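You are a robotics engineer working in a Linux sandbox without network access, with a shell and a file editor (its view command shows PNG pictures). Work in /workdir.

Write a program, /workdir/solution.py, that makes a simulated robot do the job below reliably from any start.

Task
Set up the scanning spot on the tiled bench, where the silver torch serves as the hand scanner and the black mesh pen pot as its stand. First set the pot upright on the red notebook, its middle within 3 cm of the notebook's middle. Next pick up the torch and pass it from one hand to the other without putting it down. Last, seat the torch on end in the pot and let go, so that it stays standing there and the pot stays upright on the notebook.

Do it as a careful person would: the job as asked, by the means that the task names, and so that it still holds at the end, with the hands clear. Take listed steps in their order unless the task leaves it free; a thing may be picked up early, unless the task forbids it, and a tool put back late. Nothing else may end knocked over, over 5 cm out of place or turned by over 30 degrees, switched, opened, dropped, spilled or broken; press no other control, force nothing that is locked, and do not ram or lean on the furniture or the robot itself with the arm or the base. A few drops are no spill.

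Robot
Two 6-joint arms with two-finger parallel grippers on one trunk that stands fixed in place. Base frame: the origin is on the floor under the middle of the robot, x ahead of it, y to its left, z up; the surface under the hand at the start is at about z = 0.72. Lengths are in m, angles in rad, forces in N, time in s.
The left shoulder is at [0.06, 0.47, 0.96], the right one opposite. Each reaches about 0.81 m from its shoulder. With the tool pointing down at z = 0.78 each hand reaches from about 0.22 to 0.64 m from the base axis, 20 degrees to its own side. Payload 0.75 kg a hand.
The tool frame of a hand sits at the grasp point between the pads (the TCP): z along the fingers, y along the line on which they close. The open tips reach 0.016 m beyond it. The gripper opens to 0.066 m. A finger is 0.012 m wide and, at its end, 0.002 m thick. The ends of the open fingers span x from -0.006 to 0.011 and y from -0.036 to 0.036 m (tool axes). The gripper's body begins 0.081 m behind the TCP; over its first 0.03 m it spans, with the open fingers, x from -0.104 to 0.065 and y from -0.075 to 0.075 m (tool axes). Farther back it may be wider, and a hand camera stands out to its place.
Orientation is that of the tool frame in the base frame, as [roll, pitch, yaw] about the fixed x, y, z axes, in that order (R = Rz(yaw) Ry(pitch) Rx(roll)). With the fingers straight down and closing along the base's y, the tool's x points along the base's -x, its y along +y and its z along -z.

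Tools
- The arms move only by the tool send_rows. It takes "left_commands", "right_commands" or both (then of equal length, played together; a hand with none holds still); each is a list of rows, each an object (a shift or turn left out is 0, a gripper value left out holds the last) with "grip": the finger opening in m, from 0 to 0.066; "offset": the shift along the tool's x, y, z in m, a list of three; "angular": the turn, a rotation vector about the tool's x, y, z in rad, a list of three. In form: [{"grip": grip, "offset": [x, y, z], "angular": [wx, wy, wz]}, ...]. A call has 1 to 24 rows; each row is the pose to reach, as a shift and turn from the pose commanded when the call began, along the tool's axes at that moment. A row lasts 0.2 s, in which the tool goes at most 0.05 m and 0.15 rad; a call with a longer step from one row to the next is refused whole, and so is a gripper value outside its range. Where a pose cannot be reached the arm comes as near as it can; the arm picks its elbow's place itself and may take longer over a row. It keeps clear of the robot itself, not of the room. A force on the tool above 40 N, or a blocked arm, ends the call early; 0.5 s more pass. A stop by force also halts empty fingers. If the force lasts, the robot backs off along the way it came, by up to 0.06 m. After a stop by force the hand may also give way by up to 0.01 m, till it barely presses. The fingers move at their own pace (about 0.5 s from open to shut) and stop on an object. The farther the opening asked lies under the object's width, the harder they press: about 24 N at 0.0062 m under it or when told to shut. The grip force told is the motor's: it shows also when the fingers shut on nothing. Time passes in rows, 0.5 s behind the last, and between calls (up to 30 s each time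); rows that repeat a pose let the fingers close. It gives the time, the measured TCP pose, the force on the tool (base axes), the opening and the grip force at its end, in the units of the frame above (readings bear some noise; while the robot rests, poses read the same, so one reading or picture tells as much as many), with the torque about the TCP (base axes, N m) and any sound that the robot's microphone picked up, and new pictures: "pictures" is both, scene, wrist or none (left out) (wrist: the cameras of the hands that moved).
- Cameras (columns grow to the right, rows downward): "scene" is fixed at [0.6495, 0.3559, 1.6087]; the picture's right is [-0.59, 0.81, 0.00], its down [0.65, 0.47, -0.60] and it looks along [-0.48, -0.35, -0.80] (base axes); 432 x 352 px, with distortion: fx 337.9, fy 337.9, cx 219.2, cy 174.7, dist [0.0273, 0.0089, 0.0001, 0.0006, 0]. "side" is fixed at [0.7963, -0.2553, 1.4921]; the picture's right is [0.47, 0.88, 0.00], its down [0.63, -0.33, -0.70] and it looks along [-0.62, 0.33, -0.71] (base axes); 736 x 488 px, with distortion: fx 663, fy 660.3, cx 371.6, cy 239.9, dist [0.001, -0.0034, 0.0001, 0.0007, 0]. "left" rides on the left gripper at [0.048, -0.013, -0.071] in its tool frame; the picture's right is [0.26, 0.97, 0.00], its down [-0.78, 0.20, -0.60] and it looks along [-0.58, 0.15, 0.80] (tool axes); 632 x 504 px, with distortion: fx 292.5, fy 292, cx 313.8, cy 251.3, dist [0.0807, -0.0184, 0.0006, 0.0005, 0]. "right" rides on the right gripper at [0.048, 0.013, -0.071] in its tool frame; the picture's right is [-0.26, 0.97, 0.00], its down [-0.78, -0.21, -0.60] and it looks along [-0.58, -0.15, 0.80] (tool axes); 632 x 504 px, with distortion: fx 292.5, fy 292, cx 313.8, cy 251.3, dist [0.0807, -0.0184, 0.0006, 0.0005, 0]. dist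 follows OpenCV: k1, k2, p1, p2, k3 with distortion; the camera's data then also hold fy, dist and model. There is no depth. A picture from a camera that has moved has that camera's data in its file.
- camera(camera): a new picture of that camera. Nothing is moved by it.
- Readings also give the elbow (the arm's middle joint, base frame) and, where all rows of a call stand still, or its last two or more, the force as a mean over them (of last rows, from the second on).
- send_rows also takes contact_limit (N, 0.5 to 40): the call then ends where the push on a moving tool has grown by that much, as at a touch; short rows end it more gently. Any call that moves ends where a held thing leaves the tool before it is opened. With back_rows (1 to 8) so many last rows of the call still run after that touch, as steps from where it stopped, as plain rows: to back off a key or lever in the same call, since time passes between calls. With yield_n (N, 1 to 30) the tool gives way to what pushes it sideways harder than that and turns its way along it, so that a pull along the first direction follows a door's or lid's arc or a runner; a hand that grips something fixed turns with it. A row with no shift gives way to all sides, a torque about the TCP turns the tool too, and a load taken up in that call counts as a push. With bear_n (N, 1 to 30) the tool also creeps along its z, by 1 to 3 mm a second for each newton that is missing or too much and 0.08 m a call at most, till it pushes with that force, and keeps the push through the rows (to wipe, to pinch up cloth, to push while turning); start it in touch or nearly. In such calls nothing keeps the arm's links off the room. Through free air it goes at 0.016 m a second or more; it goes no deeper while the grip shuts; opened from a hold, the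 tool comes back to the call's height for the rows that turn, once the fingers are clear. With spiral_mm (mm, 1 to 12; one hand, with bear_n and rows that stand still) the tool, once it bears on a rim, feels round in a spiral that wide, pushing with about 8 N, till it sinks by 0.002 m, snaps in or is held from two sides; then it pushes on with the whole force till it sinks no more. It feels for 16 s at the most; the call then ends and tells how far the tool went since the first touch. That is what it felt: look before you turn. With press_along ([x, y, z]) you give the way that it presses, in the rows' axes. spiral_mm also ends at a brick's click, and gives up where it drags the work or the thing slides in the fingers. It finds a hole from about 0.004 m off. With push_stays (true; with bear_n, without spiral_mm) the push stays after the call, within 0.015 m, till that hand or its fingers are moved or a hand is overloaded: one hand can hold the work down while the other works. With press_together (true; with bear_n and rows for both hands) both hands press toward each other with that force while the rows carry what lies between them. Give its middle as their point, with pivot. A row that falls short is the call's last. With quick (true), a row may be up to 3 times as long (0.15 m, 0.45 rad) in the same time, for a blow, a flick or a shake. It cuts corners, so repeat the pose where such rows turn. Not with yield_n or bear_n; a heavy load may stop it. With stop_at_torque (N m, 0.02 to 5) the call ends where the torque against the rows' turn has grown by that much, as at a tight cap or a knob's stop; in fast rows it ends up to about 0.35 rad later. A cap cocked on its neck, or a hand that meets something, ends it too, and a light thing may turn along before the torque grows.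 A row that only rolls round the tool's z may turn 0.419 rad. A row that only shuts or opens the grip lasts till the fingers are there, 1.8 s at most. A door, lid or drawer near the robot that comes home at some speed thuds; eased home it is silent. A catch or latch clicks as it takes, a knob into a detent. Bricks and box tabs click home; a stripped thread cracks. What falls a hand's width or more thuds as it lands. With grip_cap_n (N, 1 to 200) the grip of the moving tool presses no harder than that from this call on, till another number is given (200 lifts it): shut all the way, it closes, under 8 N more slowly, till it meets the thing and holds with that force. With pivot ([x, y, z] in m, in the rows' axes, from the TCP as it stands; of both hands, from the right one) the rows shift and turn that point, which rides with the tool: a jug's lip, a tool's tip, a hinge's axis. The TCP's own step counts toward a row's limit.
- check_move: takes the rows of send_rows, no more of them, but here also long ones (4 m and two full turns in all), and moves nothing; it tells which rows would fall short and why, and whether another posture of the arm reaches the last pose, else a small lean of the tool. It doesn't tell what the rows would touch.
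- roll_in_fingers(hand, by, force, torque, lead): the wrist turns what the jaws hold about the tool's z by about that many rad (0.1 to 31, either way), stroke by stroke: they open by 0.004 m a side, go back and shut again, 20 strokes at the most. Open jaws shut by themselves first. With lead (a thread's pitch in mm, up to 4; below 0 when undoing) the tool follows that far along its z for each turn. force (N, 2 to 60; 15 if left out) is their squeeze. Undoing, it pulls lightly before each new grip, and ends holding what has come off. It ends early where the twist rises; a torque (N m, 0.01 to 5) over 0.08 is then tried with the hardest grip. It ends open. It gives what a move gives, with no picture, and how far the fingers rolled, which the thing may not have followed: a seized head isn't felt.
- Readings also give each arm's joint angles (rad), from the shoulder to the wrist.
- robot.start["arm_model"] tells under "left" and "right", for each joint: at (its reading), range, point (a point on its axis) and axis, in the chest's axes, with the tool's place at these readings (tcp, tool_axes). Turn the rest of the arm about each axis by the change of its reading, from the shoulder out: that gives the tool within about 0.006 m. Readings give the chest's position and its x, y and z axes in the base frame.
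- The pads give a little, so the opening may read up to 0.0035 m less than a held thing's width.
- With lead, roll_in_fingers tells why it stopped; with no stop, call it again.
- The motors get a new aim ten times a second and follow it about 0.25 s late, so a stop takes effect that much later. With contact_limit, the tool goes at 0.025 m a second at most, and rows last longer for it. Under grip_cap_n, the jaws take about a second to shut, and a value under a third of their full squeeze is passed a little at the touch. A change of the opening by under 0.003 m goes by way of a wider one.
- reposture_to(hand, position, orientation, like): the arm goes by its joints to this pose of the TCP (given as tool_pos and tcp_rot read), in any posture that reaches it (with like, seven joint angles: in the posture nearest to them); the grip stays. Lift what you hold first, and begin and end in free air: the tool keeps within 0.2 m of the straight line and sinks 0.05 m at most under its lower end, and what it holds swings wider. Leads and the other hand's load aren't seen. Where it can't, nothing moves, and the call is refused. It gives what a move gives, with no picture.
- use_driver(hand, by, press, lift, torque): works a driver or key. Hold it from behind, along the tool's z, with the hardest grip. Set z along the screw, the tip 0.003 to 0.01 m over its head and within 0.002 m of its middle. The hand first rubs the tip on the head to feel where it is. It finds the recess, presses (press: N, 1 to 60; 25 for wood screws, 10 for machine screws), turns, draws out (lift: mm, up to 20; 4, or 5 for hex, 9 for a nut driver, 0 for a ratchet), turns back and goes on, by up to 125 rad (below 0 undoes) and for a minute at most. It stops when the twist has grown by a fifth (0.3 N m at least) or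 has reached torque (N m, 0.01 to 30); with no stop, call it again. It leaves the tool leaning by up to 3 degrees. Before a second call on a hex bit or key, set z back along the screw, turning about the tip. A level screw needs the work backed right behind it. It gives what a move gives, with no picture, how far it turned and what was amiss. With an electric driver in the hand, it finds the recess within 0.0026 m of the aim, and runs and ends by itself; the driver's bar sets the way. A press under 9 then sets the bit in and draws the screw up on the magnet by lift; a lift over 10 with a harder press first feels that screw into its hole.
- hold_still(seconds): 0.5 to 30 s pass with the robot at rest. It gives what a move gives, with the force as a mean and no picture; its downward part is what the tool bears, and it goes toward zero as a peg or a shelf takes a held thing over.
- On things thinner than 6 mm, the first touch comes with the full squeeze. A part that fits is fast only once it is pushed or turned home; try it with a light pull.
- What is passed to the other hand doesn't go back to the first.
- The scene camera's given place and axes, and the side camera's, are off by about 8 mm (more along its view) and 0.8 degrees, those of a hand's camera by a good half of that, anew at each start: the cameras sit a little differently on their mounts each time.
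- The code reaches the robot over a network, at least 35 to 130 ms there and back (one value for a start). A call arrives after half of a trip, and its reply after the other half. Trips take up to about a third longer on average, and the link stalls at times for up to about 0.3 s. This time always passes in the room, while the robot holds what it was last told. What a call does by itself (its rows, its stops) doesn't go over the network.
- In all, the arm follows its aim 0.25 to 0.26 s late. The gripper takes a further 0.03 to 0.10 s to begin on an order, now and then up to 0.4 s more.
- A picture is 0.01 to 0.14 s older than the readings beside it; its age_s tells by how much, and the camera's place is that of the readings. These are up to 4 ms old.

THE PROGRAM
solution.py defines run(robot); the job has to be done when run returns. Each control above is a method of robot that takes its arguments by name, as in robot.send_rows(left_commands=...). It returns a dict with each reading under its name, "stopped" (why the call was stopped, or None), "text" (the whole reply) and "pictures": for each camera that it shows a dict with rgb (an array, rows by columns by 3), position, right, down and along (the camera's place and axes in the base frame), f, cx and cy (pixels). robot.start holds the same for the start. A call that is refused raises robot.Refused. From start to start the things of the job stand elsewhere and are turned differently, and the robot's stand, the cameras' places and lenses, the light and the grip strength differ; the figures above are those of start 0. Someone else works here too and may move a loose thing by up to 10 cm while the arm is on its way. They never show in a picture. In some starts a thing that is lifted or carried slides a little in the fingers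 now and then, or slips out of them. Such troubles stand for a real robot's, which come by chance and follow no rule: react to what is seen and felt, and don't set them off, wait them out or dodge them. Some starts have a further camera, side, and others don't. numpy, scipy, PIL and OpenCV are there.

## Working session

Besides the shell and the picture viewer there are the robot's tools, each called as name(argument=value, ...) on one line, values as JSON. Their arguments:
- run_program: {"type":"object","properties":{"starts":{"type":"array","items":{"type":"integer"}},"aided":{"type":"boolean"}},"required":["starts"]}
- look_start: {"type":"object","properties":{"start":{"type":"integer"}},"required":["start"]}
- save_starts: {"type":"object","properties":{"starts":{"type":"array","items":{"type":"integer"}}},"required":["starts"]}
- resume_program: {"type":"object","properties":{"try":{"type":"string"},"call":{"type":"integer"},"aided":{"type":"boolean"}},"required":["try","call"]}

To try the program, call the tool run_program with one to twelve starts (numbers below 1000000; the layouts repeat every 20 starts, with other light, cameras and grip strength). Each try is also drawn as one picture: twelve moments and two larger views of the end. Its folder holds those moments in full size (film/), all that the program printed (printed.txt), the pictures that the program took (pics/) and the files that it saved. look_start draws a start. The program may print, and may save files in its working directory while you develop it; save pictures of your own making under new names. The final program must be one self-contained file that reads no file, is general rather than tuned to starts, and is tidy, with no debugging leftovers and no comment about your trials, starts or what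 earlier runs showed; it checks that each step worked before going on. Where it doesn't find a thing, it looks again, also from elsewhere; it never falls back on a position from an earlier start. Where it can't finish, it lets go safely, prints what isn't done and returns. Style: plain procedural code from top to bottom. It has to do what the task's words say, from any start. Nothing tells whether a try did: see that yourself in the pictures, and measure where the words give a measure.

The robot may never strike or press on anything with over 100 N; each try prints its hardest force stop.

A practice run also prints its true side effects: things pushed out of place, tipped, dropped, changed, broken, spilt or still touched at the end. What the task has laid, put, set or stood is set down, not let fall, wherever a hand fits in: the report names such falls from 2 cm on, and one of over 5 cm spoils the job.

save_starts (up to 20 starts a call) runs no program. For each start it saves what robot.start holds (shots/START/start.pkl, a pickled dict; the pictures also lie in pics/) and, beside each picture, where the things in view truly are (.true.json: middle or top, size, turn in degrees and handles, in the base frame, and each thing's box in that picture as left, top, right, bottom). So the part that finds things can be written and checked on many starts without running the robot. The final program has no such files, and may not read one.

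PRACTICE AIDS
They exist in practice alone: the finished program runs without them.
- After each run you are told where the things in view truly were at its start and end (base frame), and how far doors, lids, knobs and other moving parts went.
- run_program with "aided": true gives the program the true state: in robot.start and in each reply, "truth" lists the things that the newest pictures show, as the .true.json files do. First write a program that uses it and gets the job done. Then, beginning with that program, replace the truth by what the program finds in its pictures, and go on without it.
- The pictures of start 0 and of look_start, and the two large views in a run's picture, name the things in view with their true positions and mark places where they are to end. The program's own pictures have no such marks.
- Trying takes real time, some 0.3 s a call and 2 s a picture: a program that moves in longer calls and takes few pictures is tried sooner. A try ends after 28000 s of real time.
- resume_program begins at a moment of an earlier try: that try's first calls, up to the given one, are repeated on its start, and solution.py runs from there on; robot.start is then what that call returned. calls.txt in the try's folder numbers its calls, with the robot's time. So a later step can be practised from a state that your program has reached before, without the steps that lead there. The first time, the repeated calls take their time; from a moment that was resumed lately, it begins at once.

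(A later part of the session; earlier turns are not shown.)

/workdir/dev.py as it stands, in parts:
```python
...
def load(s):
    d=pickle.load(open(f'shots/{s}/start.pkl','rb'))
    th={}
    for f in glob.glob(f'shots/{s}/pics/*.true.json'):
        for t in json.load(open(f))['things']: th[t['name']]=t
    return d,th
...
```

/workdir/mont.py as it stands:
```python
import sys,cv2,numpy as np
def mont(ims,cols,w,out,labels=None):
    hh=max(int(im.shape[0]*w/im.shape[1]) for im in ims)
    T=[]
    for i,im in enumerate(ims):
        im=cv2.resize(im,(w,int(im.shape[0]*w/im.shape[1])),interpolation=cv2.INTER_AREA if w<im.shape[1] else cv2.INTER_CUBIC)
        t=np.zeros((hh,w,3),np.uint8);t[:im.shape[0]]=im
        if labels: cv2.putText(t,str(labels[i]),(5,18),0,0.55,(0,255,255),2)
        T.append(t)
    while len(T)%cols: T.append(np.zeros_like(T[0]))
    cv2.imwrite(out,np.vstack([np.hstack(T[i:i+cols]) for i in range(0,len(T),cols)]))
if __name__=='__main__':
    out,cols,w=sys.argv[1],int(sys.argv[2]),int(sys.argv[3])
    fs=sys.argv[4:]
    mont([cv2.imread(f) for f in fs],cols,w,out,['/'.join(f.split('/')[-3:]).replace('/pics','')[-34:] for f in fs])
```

View /workdir/v/a.png

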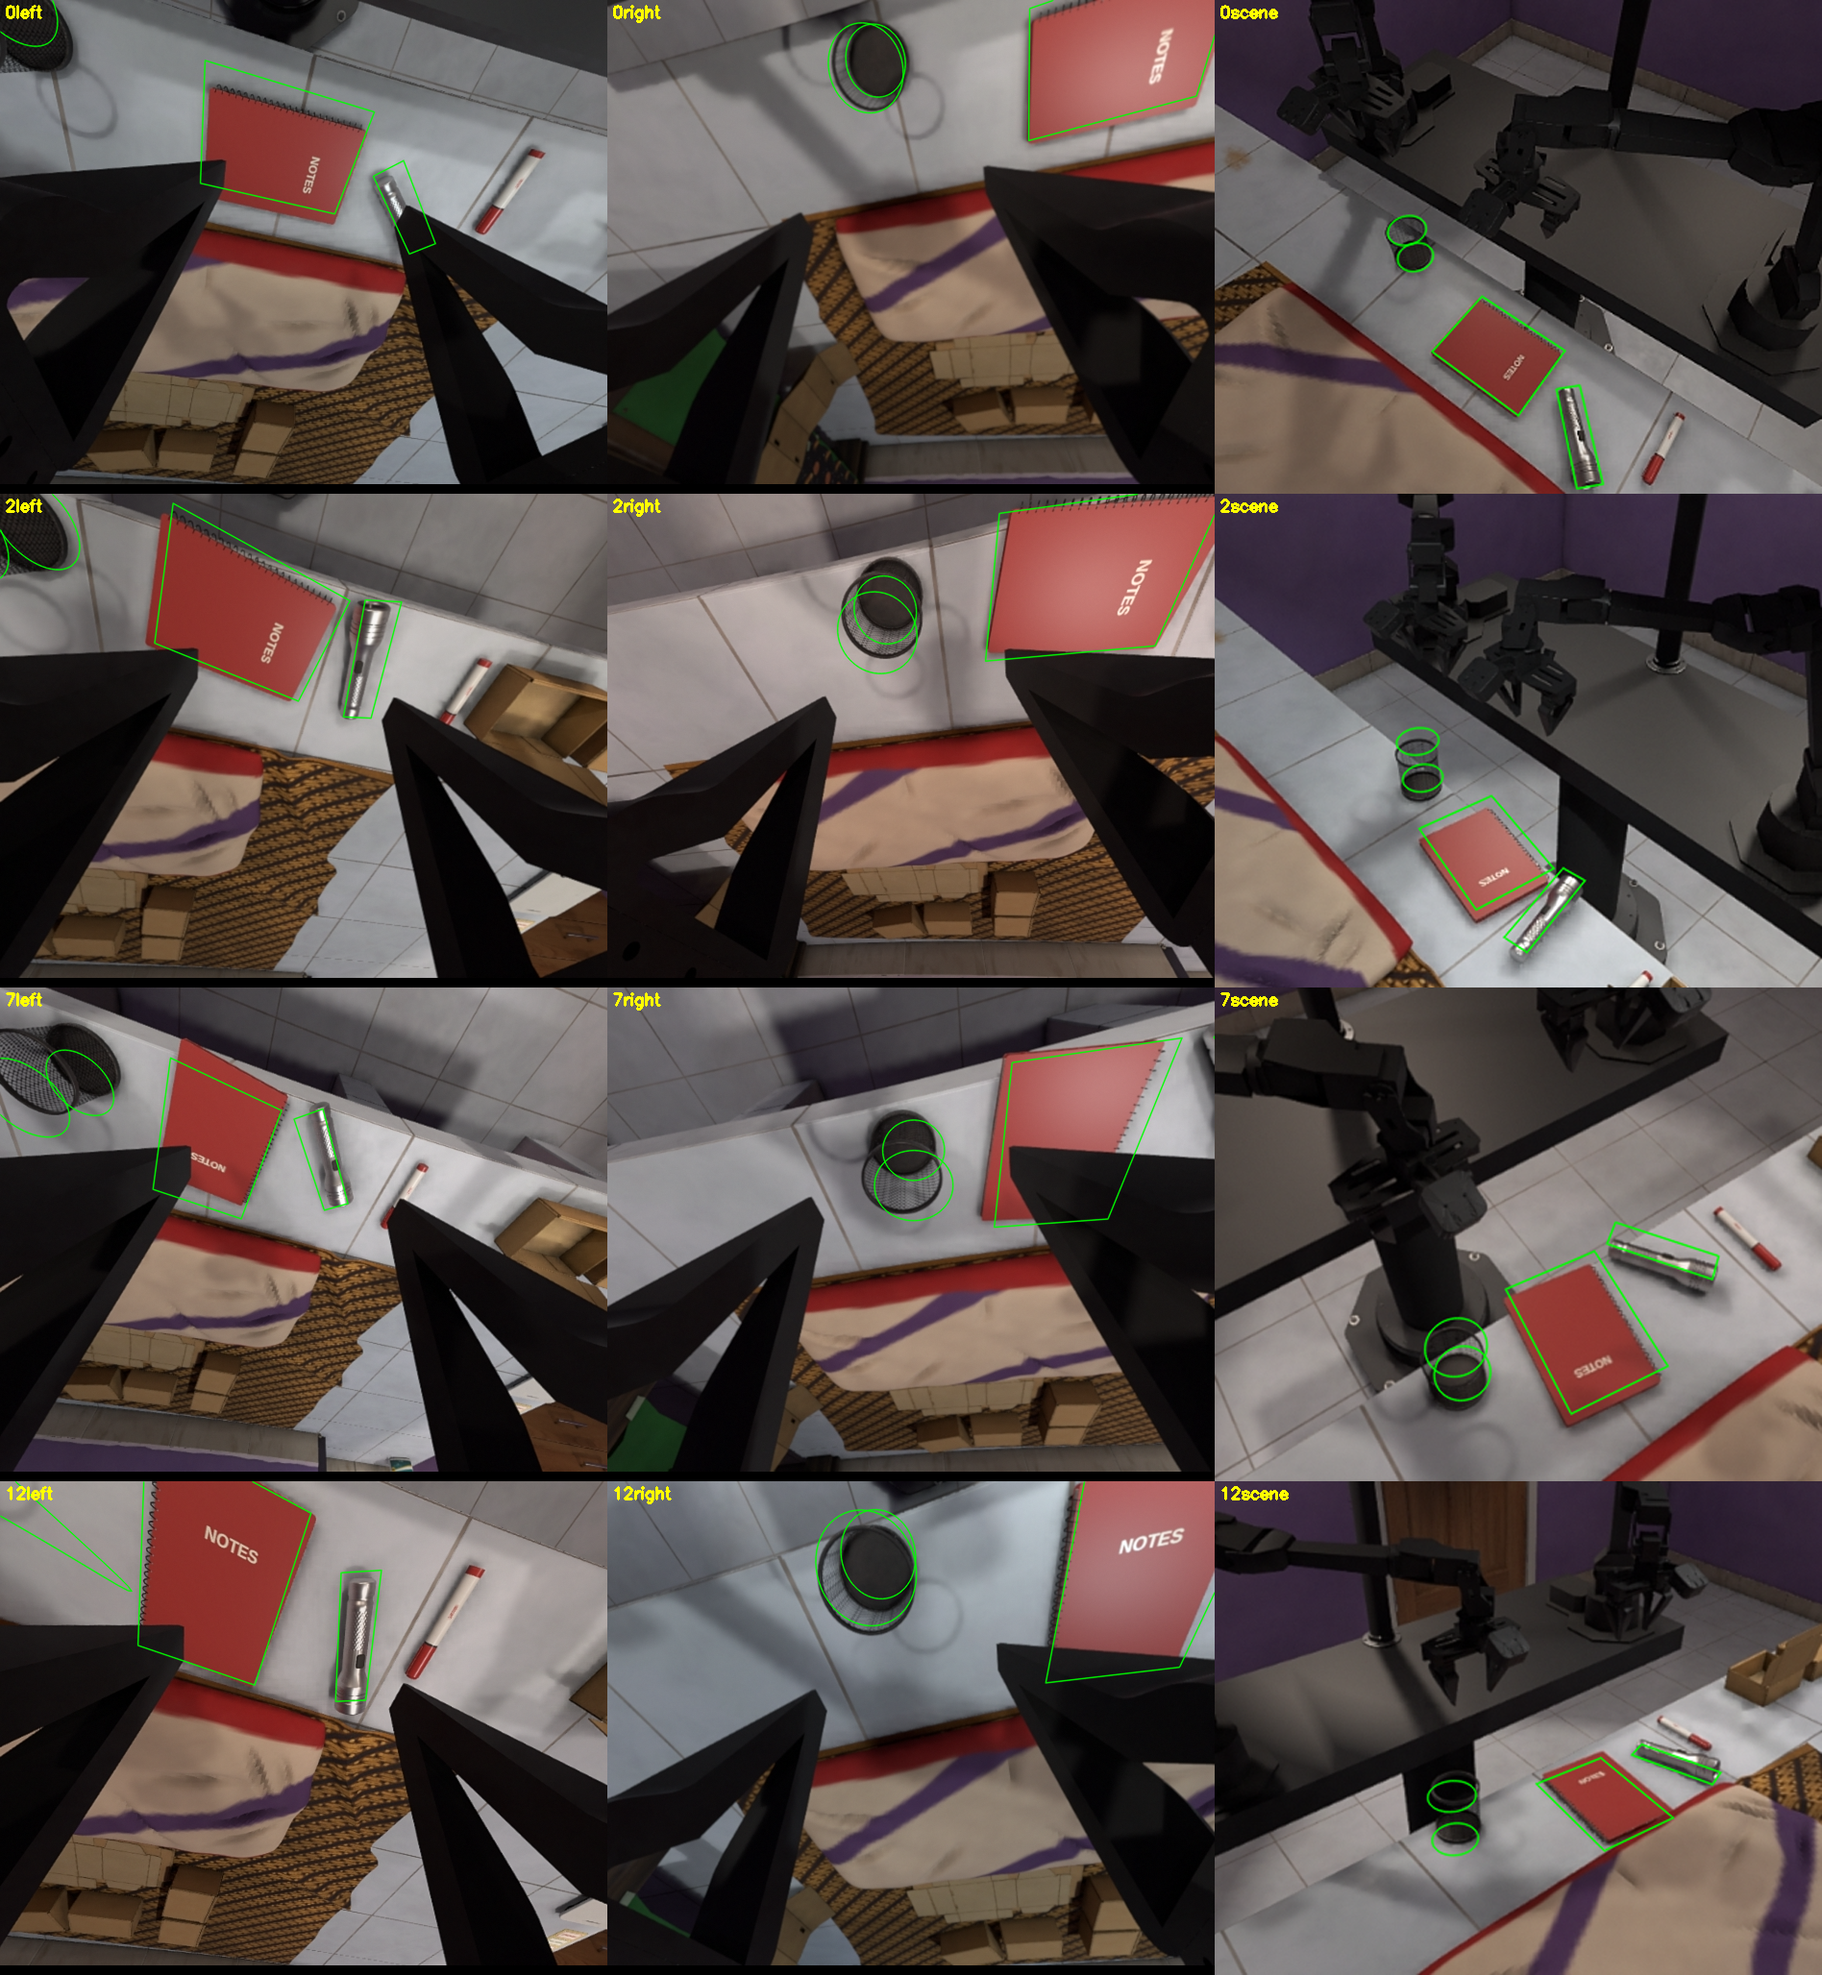

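View /workdir/v/b.png

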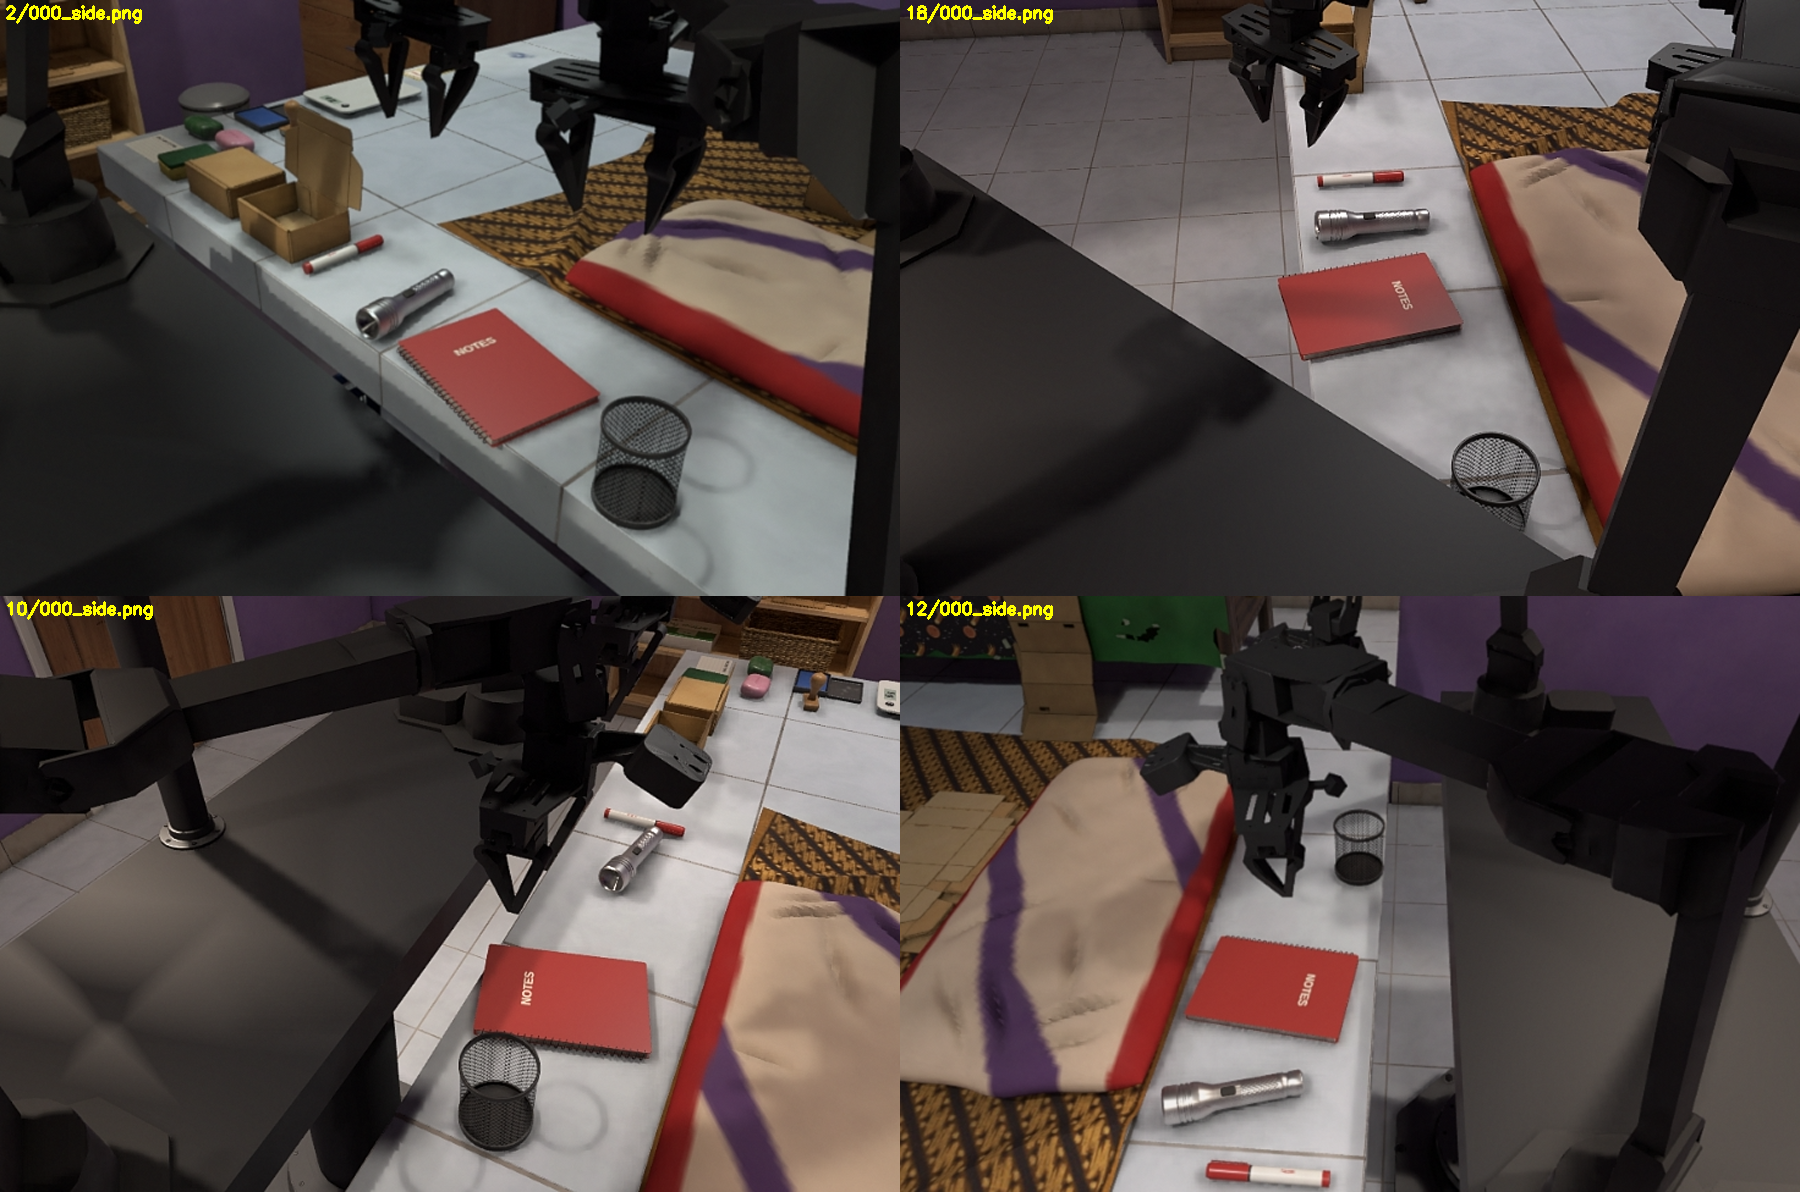

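```bash
cd /workdir; cat > kin.py <<'E'
import numpy as np
from scipy.spatial.transform import Rotation as Rot
UP=np.array([0,0,1.])
SH={'left':np.array([.06,.47,.96]),'right':np.array([.06,-.47,.96])}
SG={'left':np.array([-1,1,1,-1,1,-1.]),'right':np.ones(6)}
def rz(a): return Rot.from_rotvec([0,0,a]).as_matrix()
def ry(a): return Rot.from_rotvec([0,a,0]).as_matrix()
def rx(a): return Rot.from_rotvec([a,0,0]).as_matrix()
def fk(h,q):
    A=rz(q[0]);e=SH[h]+A@ry(q[1])@[.05955,0,.3];F=A@ry(q[1]+q[2]);w=e+F@[0,0,.3];R=F@rz(q[3])@ry(q[4])@rz(q[5]);return w+R@[0,0,.1997],R
def joints(r,h): return np.delete(r[h+'_joint angles'],2)*SG[h]
def pose(r,h): return np.array(r[h+'_tool_pos']),Rot.from_euler('xyz',r[h+'_tcp_rot']).as_matrix()
E
python3 - <<'E'
from dev import *
from kin import *
for s in (0,8,9):
    d,_=load(s)
    for h in('left','right'):
        p,R=fk(h,joints(d,h));p2,R2=pose(d,h);print((p-p2).round(4),Rot.from_matrix(R@R2.T).as_rotvec().round(4))
E
cat kin.py > solution.py; cat >> solution.py <<'E'
import pickle
def run(robot):
    S={'r':robot.start};log=[]
    th={t['name']:t for t in robot.start['truth']}
    def go(h,p,R,grip=None,pic='none',v=.03,w=.12,hold=1,**kw):
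        p0,R0=pose(S['r'],h);d=R0.T@(p-p0);a=Rot.from_matrix(R0.T@R).as_rotvec()
        n=int(max(np.linalg.norm(d)/v,np.linalg.norm(a)/w))+1
        if n+hold>24:
            go(h,(p+p0)/2,R0@Rot.from_rotvec(a/2).as_matrix(),v=v,w=w,hold=0);return go(h,p,R,grip,pic,v,w,hold,**kw)
        rows=[dict(offset=(d*min(i/n,1)).tolist(),angular=(a*min(i/n,1)).tolist()) for i in range(1,n+1+hold)]
        if grip is not None: rows[0]['grip']=grip
        r=S['r']=robot.send_rows(**{h+'_commands':rows},pictures=pic,**kw)
        p1,R1=pose(r,h)
        print(r['time'],h,'d',((p-p0)*1000).round(),'err',((p1-p)*1000).round(1),np.degrees(Rot.from_matrix(R1@R.T).as_rotvec()).round(1),'F',r[h+'_contact_force'],'g',r[h+'_grip_width'],r[h+'_gripper_force'],r['stopped'],joints(r,h).round(2))
        if pic!='none': log.append(r)
        return r
    def down(yaw): return rz(yaw)@ry(np.pi)
    t=th['torch'];c=np.array(t['centre']);y=np.radians(t['yaw'])
    if np.cos(y)<0:y+=np.pi
    R=down(y)
    for z in(.95,.87,.81):
        go('left',np.r_[c[:2],z],R);go('left',np.r_[c[:2],z],R);go('left',np.r_[c[:2],z],R,pic='wrist')
    go('left',np.r_[c[:2],.77],R,pic='wrist')
    r=go('left',np.r_[c[:2],.72],R,pic='both',v=.005,contact_limit=6);print(r['text'],r.keys())
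    p,_=pose(r,'left')
    go('left',p+[0,0,.004],R)
    p,R1=pose(S['r'],'left')
    r=go('left',p,R1,grip=0,pic='both');print(r['text'])
    r=go('left',p+[0,0,.1],R1,pic='both');print(r['text'],r['truth'])
    r=go('left',p+[0,0,.1],R1);
    c=np.array(th['pen pot']['centre']);R=down(0)
    for z in(1.0,.92,.86):
        go('right',np.r_[c[0],c[1]-.038,z],R);go('right',np.r_[c[0],c[1]-.038,z],R,pic='wrist')
    go('right',np.r_[c[0],c[1]-.038,.805],R,pic='wrist')
    p,R1=pose(S['r'],'right')
    r=go('right',p,R1,grip=0,pic='both');print(r['text'])
    r=go('right',p+[0,0,.05],R1,pic='both');print(r['truth'])
    r=robot.camera(camera='scene');print(r.keys(),r['text'])
    r=robot.hold_still(seconds=1);print(r.keys(),r['text'])
    r=robot.check_move(left_commands=[dict(offset=[-.6,0,0])]);print({k:v for k,v in r.items() if k!='truth'})
    pickle.dump(log,open('log.pkl','wb'))
E
```

```text
[ 0.0002  0.     -0.0001] [ 0.0011  0.0006 -0.0006]
[-0.0001 -0.0001  0.    ] [0.0003 0.0016 0.0025]
[-0.0007 -0.0001 -0.0001] [ 0.0018  0.0012 -0.0023]
[ 0.0003  0.     -0.0001] [-0.0006  0.003   0.0007]
[-0.0003 -0.0004  0.0002] [ 0.      0.0005 -0.0028]
[-0.0004 -0.0003 -0.0004] [-0.002   0.0011  0.0014]
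```

run_program(starts=[0], aided=true)

```text
start 0: the program ran to its end; ended at 32 s after 27 calls; force stops 0; side effects: torch is still touched; picture: runs/002_start0/film.png
truly, at the start (base frame, m): pen pot middle [0.287, -0.212, 0.769], turned -15.0 degrees; notebook middle [0.362, 0.087, 0.726], turned 0.0 degrees; torch middle [0.405, 0.297, 0.742], turned 45.0 degrees; low wooden cupboard middle [1.047, -0.862, 0.95], turned -90.0 degrees
truly, at the end (base frame, m): pen pot middle [0.365, -0.224, 0.769], turned -19.0 degrees; notebook middle [0.362, 0.087, 0.726], turned 0.0 degrees; torch middle [0.4, 0.3, 0.845], turned 44.0 degrees; marker pen middle [0.33, 0.429, 0.729], turned 0.0 degrees; first lid wing of the open box middle [0.373, 0.643, 0.819], turned to 6.0 degrees (shut 90.0, open 0.0); first side wall of the open box middle [0.315, 0.658, 0.748], turned to 90.0 degrees (shut 90.0, open 0.0); first back ear of the open box middle [0.366, 0.678, 0.748], turned to 90.0 degrees (shut 90.0, open 0.0); striped cushion middle [0.68, -0.007, 0.75]; back wall of the open box middle [0.368, 0.73, 0.748], turned to 90.0 degrees (shut 90.0, open 0.0)
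truly, parts that move: first lid wing of the open box turns from 90 (shut) to 0 (open) degrees: 6 at the start, 6 to 6 on the way, 6 at the end; first side wall of the open box turns from 90 (shut) to 0 (open) degrees: 90 at the start, 90 to 90 on the way, 90 at the end; first back ear of the open box turns from 90 (shut) to 0 (open) degrees: 90 at the start, 90 to 90 on the way, 90 at the end; back wall of the open box turns from 90 (shut) to 0 (open) degrees: 90 at the start, 90 to 90 on the way, 90 at the end; locking flap of the open box turns from 90 (shut) to 0 (open) degrees: 90 at the start, 90 to 90 on the way, 90 at the end; front wall of the open box turns from 90 (shut) to 0 (open) degrees: 90 at the start, 90 to 90 on the way, 90 at the end; rim fold of the open box turns from 90 (shut) to 0 (open) degrees: 90 at the start, 90 to 90 on the way, 90 at the end
', 'centre': [0.315, 0.658, 0.748], 'handles': [[0.315, 0.658, 0.769]], 'moves': 'turns', 'axis': [-1.0, 0.0, 0.0], 'pivot': [0.315, 0.658, 0.721], 'now': 90.0, 'shut_open': [90.0, 0.0]}, {'name': 'first back ear of the open box', 'centre': [0.366, 0.678, 0.748], 'handles': [[0.366, 0.693, 0.748]], 'moves': 'turns', 'axis': [0.0, 0.0, 1.0], 'pivot': [0.365, 0.658, 0.748], 'now': 90.0, 'shut_open': [90.0, 0.0]}, {'name': 'striped cushion', 'centre': [0.68, -0.007, 0.75], 'corners': [[0.827, -0.362, 0.748], [0.841, 0.343, 0.748], [0.508, 0.345, 0.748], [0.501, -0.355, 0.748]], 'top_z': 0.788}, {'name': 'back wall of the open box', 'centre': [0.368, 0.73, 0.748], 'handles': [[0.368, 0.73, 0.769]], 'moves': 'turns', 'axis': [0.0, -1.0, 0.0], 'pivot': [0.368, 0.73, 0.721], 'now': 90.0, 'shut_open': [90.0, 0.0]}]
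dict_keys(['stopped', 'text', 'taken', 'truth', 'pictures']) taken
dict_keys(['stopped', 'text', 'time', 'left_tool_pos', 'left_tcp_rot', 'left_contact_force', 'left_mean force', 'left_moment', 'left_grip_width', 'left_gripper_force', 'left_joint angles', 'left_elbow', 'right_tool_pos', 'right_tcp_rot', 'right_contact_force', 'right_mean force', 'right_moment', 'right_grip_width', 'right_gripper_force', 'right_joint angles', 'right_elbow', 'chest position', 'chest axes', 'truth', 'pictures']) time: 31.5
left_tool_pos: [0.4009, 0.2973, 0.8415]
left_tcp_rot: [3.131, 0.0, -2.358]
left_contact_force: [3.1, -2.2, -8.8]
left_mean force: [3.44, -1.57, -8.07]
left_moment: [-0.1, -0.12, -0.04]
left_grip_width: 0.0269
left_gripper_force: 24.0
left_joint angles: [0.471, 0.312, 0.0, 1.929, -0.003, 0.913, 1.255]
left_elbow: [0.1917, 0.4009, 1.2269]
right_tool_pos: [0.2822, -0.2546, 0.8457]
right_tcp_rot: [-3.112, -0.026, 3.14]
right_contact_force: [1.0, -1.1, -7.6]
right_mean force: [-0.03, -1.12, -9.59]
right_moment: [0.22, -0.22, 0.05]
right_grip_width: 0.0001
right_gripper_force: 18.2
right_joint angles: [0.771, 0.129, 0.0, 2.19, -0.002, 0.86, 0.773]
right_elbow: [0.1294, -0.4035, 1.2465]
chest position: [0.0, -0.0001, 0.9599]
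chest axes: [[1.0, 0.0, 0.0], [0.0, 1.0, 0.0], [0.0, 0.0, 1.0]]
{'stopped': None, 'text': 'left hand would fall short: row 1 (row 1: joint 2 at its end (1 is at the shoulder); short by 0.242 m and 0.0 rad; no clear posture reaches the last pose from here)', 'left hand would fall short': 'row 1 (row 1: joint 2 at its end (1 is at the shoulder); short by 0.242 m and 0.0 rad; no clear posture reaches the last pose from here)', 'pictures': {}}
```

```bash
cd /workdir; ls runs runs/002_start0 runs/002_start0/pics | head -70; grep -E '^[0-9]' runs/002_start0/printed.txt | cut -c1-220; cut -c1-200 runs/002_start0/calls.txt | head -8; python3 - <<'E'
from dev import *
L=pickle.load(open('runs/002_start0/log.pkl','rb'))
ims=[];lab=[]
for i,r in enumerate(L):
    print(r['time'],[(t['name'],t['centre'],t.get('yaw'),t.get('tilt'),t.get('handles')) for t in r['truth'] if t['name'] in('torch','pen pot')])
    for c in('left','right'):
        if c in r['pictures']: ims.append(r['pictures'][c]['rgb'][...,::-1]);lab.append(f"{i} {c} {r['time']}")
mont(ims,4,480,'v/a.png',lab)
E
```

```text
runs:
002_start0

runs/002_start0:
calls.txt
film
film.png
log.pkl
pics
printed.txt
solution.py

runs/002_start0/pics:
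000_left.json
000_left.png
000_right.json
000_right.png
000_scene.json
000_scene.png
000_side.json
000_side.png
003_left.json
003_left.png
007_left.json
007_left.png
010_left.json
010_left.png
012_left.json
012_left.png
013_left.json
013_left.png
013_scene.json
013_scene.png
015_left.json
015_left.png
015_scene.json
015_scene.png
016_left.json
016_left.png
016_scene.json
016_scene.png
019_right.json
019_right.png
022_right.json
022_right.png
024_right.json
024_right.png
025_right.json
025_right.png
026_right.json
026_right.png
026_scene.json
026_scene.png
027_right.json
027_right.png
027_scene.json
027_scene.png
028_scene.json
028_scene.png
2.6 left d [ 129.  207. -104.] err [-0.3 -2.9  3.7] [-0.7 -0.3 -0.3] F [3.5, -2.4, 6.8] g 0.0659 0.0 None [-0.47  0.14  1.76 -0.01  1.24 -1.24]
3.5 left d [ 0.  3. -4.] err [0.2 0.8 1.1] [-0.3 -0.1  0. ] F [1.0, -1.1, 6.0] g 0.0659 0.2 None [-0.46  0.14  1.76 -0.    1.24 -1.24]
4.5 left d [-0. -1. -1.] err [ 0.5  0.9 -1.4] [-0.2  0.1  0. ] F [-3.5, 2.2, 1.9] g 0.0659 0.0 None [-0.46  0.15  1.76 -0.    1.23 -1.24]
5.9 left d [ -1.  -1. -79.] err [0.3 0.  1.8] [0.2 0.1 0. ] F [3.1, -0.1, 6.1] g 0.0659 0.0 None [-0.47  0.26  1.88  0.    1.   -1.25]
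6.8 left d [-0.  0. -2.] err [ 0.  -0.8 -0.2] [0.1 0.1 0.1] F [2.8, -1.8, 5.8] g 0.0659 0.0 None [-0.47  0.26  1.89 -0.    0.99 -1.25]
7.8 left d [0. 1. 0.] err [-0.3 -0.5 -0.7] [0.1 0.1 0. ] F [2.4, -3.2, 4.9] g 0.0659 0.0 None [-0.47  0.26  1.89 -0.    0.99 -1.25]
9.0 left d [  0.   1. -59.] err [2.  0.9 1.4] [ 0.  -0.1  0. ] F [2.6, -1.6, 4.7] g 0.0659 0.0 None [-0.46  0.38  1.94 -0.    0.82 -1.25]
9.9 left d [-2. -1. -1.] err [ 0.4  1.2 -0.5] [-0. -0.  0.] F [3.5, -0.3, 4.8] g 0.0659 0.1 None [-0.46  0.39  1.94 -0.    0.81 -1.25]
10.9 left d [-0. -1.  1.] err [-0.2  0.3 -0.5] [-0. -0.  0.] F [2.1, -0.1, 4.4] g 0.0659 0.1 None [-0.46  0.39  1.94 -0.    0.81 -1.25]
12.1 left d [  0.  -0. -39.] err [-1.2 -0.4 -1.1] [-0. -0.  0.] F [2.7, -1.3, 4.9] g 0.0659 0.1 None [-0.47  0.48  1.96 -0.    0.7  -1.25]
14.3 left d [  1.   0. -49.] err [-4.7  1.5 16.1] [0.4 0.7 0. ] F [2.0, -1.2, -5.4] g 0.0659 0.2 stopped in row 8 (left hand): the force on the tool changed by as much as was asked; the commanded pose now lies on the row
15.2 left d [0. 0. 4.] err [-1.7  0.5 -2.4] [0.4 0.8 0. ] F [11.6, -6.5, -9.3] g 0.0659 0.1 None [-0.47  0.56  1.97 -0.    0.63 -1.25]
16.4 left d [0. 0. 0.] err [-0.2  0.   1. ] [-0.2  0.  -0.1] F [3.5, -2.3, -2.2] g 0.0269 23.8 None [-0.47  0.56  1.97 -0.    0.63 -1.24]
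18.0 left d [ 0.  0. 99.] err [-5.7  1.2 -5.3] [ 0.3  0.9 -0. ] F [-0.5, 1.6, -11.2] g 0.0269 24.6 None [-0.47  0.32  1.95 -0.    0.9  -1.25]
19.0 left d [ 6. -1.  5.] err [ 0.1 -0.2  0.4] [ 0.2  0.1 -0.1] F [0.0, 0.2, -11.3] g 0.0269 24.3 None [-0.47  0.32  1.93  0.    0.91 -1.25]
20.7 right d [ -26.  -84. -105.] err [ 0.8  1.1 -4.4] [-0.3  0.5  0.1] F [10.1, 10.3, 3.8] g 0.066 0.1 None [ 0.77 -0.11  1.91  0.    1.35  0.76]
21.7 right d [-1. -1.  4.] err [ 0.6 -0.2 -1.9] [-0.2  0.2  0.2] F [6.3, 6.4, -3.4] g 0.066 0.1 None [ 0.77 -0.12  1.91  0.    1.35  0.76]
23.1 right d [ -1.   0. -78.] err [ 1.5  1.6 11.7] [ 1.3 -1.3 -0.2] F [1.5, 0.4, 5.9] g 0.066 0.1 None [ 0.77 -0.06  2.08  0.    1.09  0.77]
24.1 right d [ -2.  -2. -12.] err [ 0.2  0.3 -0.1] [ 0.  -0.1 -0.2] F [2.9, 0.3, 6.1] g 0.066 0.1 None [ 0.77 -0.03  2.09 -0.    1.08  0.77]
25.2 right d [ -0.  -0. -60.] err [ 0.2  0.1 -0.4] [-0.1 -0.1  0.3] F [1.0, 3.6, 7.0] g 0.066 0.0 None [ 0.77  0.09  2.18 -0.    0.87  0.76]
26.2 right d [-0. -0.  0.] err [ 0.1 -0.1 -0.6] [ 0.2  0.2 -0.1] F [-0.6, 0.6, 3.1] g 0.066 0.1 None [0.77 0.09 2.18 0.01 0.87 0.76]
27.4 right d [ -0.   0. -54.] err [-0.1 -0.6  1.3] [-0.3  0.1 -0.2] F [3.6, 2.9, 5.9] g 0.066 0.1 None [ 0.77  0.23  2.22 -0.    0.69  0.78]
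28.7 right d [0. 0. 0.] err [-0.1 -0.4 -1.9] [ 0.1 -0.1 -0. ] F [-2.0, -2.3, 4.0] g 0.0001 18.7 None [ 0.77  0.23  2.23 -0.    0.68  0.77]
29.9 right d [ 0.  0. 52.] err [ -5.1  -4.4 -11.1] [-1.4  1.5  0. ] F [-0.8, -3.1, -9.3] g 0.0001 18.2 None [ 0.77  0.13  2.19 -0.    0.86  0.77]
1 2.6 s send_rows
2 3.5 s send_rows
3 4.5 s send_rows
4 5.9 s send_rows
5 6.8 s send_rows
6 7.8 s send_rows
7 9.0 s send_rows
8 9.9 s send_rows
4.5 [('pen pot', [0.287, -0.212, 0.769], -15.0, 0, None), ('torch', [0.405, 0.297, 0.742], 45.0, 0, [[0.389, 0.28, 0.738]])]
7.8 [('pen pot', [0.287, -0.212, 0.769], -15.0, 0, None), ('torch', [0.405, 0.297, 0.742], 45.0, 0, [[0.389, 0.28, 0.738]])]
10.9 [('pen pot', [0.287, -0.212, 0.769], -15.0, 0, None), ('torch', [0.405, 0.297, 0.742], 45.0, 0, [[0.389, 0.28, 0.738]])]
12.1 [('pen pot', [0.287, -0.212, 0.769], -15.0, 0, None), ('torch', [0.405, 0.297, 0.742], 45.0, 0, [[0.389, 0.28, 0.738]])]
14.3 [('pen pot', [0.287, -0.212, 0.769], -15.0, 0, None), ('torch', [0.405, 0.297, 0.742], 45.0, 0, [[0.389, 0.28, 0.738]])]
16.4 [('pen pot', [0.287, -0.212, 0.769], -15.0, 0, None), ('torch', [0.398, 0.303, 0.743], 45.0, 4, [[0.383, 0.286, 0.738]])]
18.0 [('pen pot', [0.287, -0.212, 0.769], -15.0, 0, None), ('torch', [0.392, 0.303, 0.836], 45.0, 4, [[0.376, 0.286, 0.832]])]
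21.7 [('pen pot', [0.287, -0.212, 0.769], -15.0, 0, None), ('torch', [0.398, 0.301, 0.843], 44.0, 5, [[0.382, 0.284, 0.838]])]
24.1 [('pen pot', [0.287, -0.212, 0.769], -15.0, 0, None), ('torch', [0.399, 0.301, 0.844], 44.0, 5, [[0.383, 0.284, 0.839]])]
26.2 [('pen pot', [0.365, -0.224, 0.769], -19.0, 0, None), ('torch', [0.399, 0.301, 0.844], 44.0, 5, [[0.383, 0.284, 0.84]])]
27.4 [('pen pot', [0.365, -0.224, 0.769], -19.0, 0, None), ('torch', [0.399, 0.301, 0.844], 44.0, 5, [[0.383, 0.284, 0.84]])]
28.7 [('pen pot', [0.365, -0.224, 0.769], -19.0, 0, None), ('torch', [0.399, 0.301, 0.845], 44.0, 5, [[0.384, 0.283, 0.84]])]
29.9 [('pen pot', [0.365, -0.224, 0.769], -19.0, 0, None), ('torch', [0.4, 0.301, 0.845], 44.0, 5, [[0.384, 0.283, 0.841]])]
```

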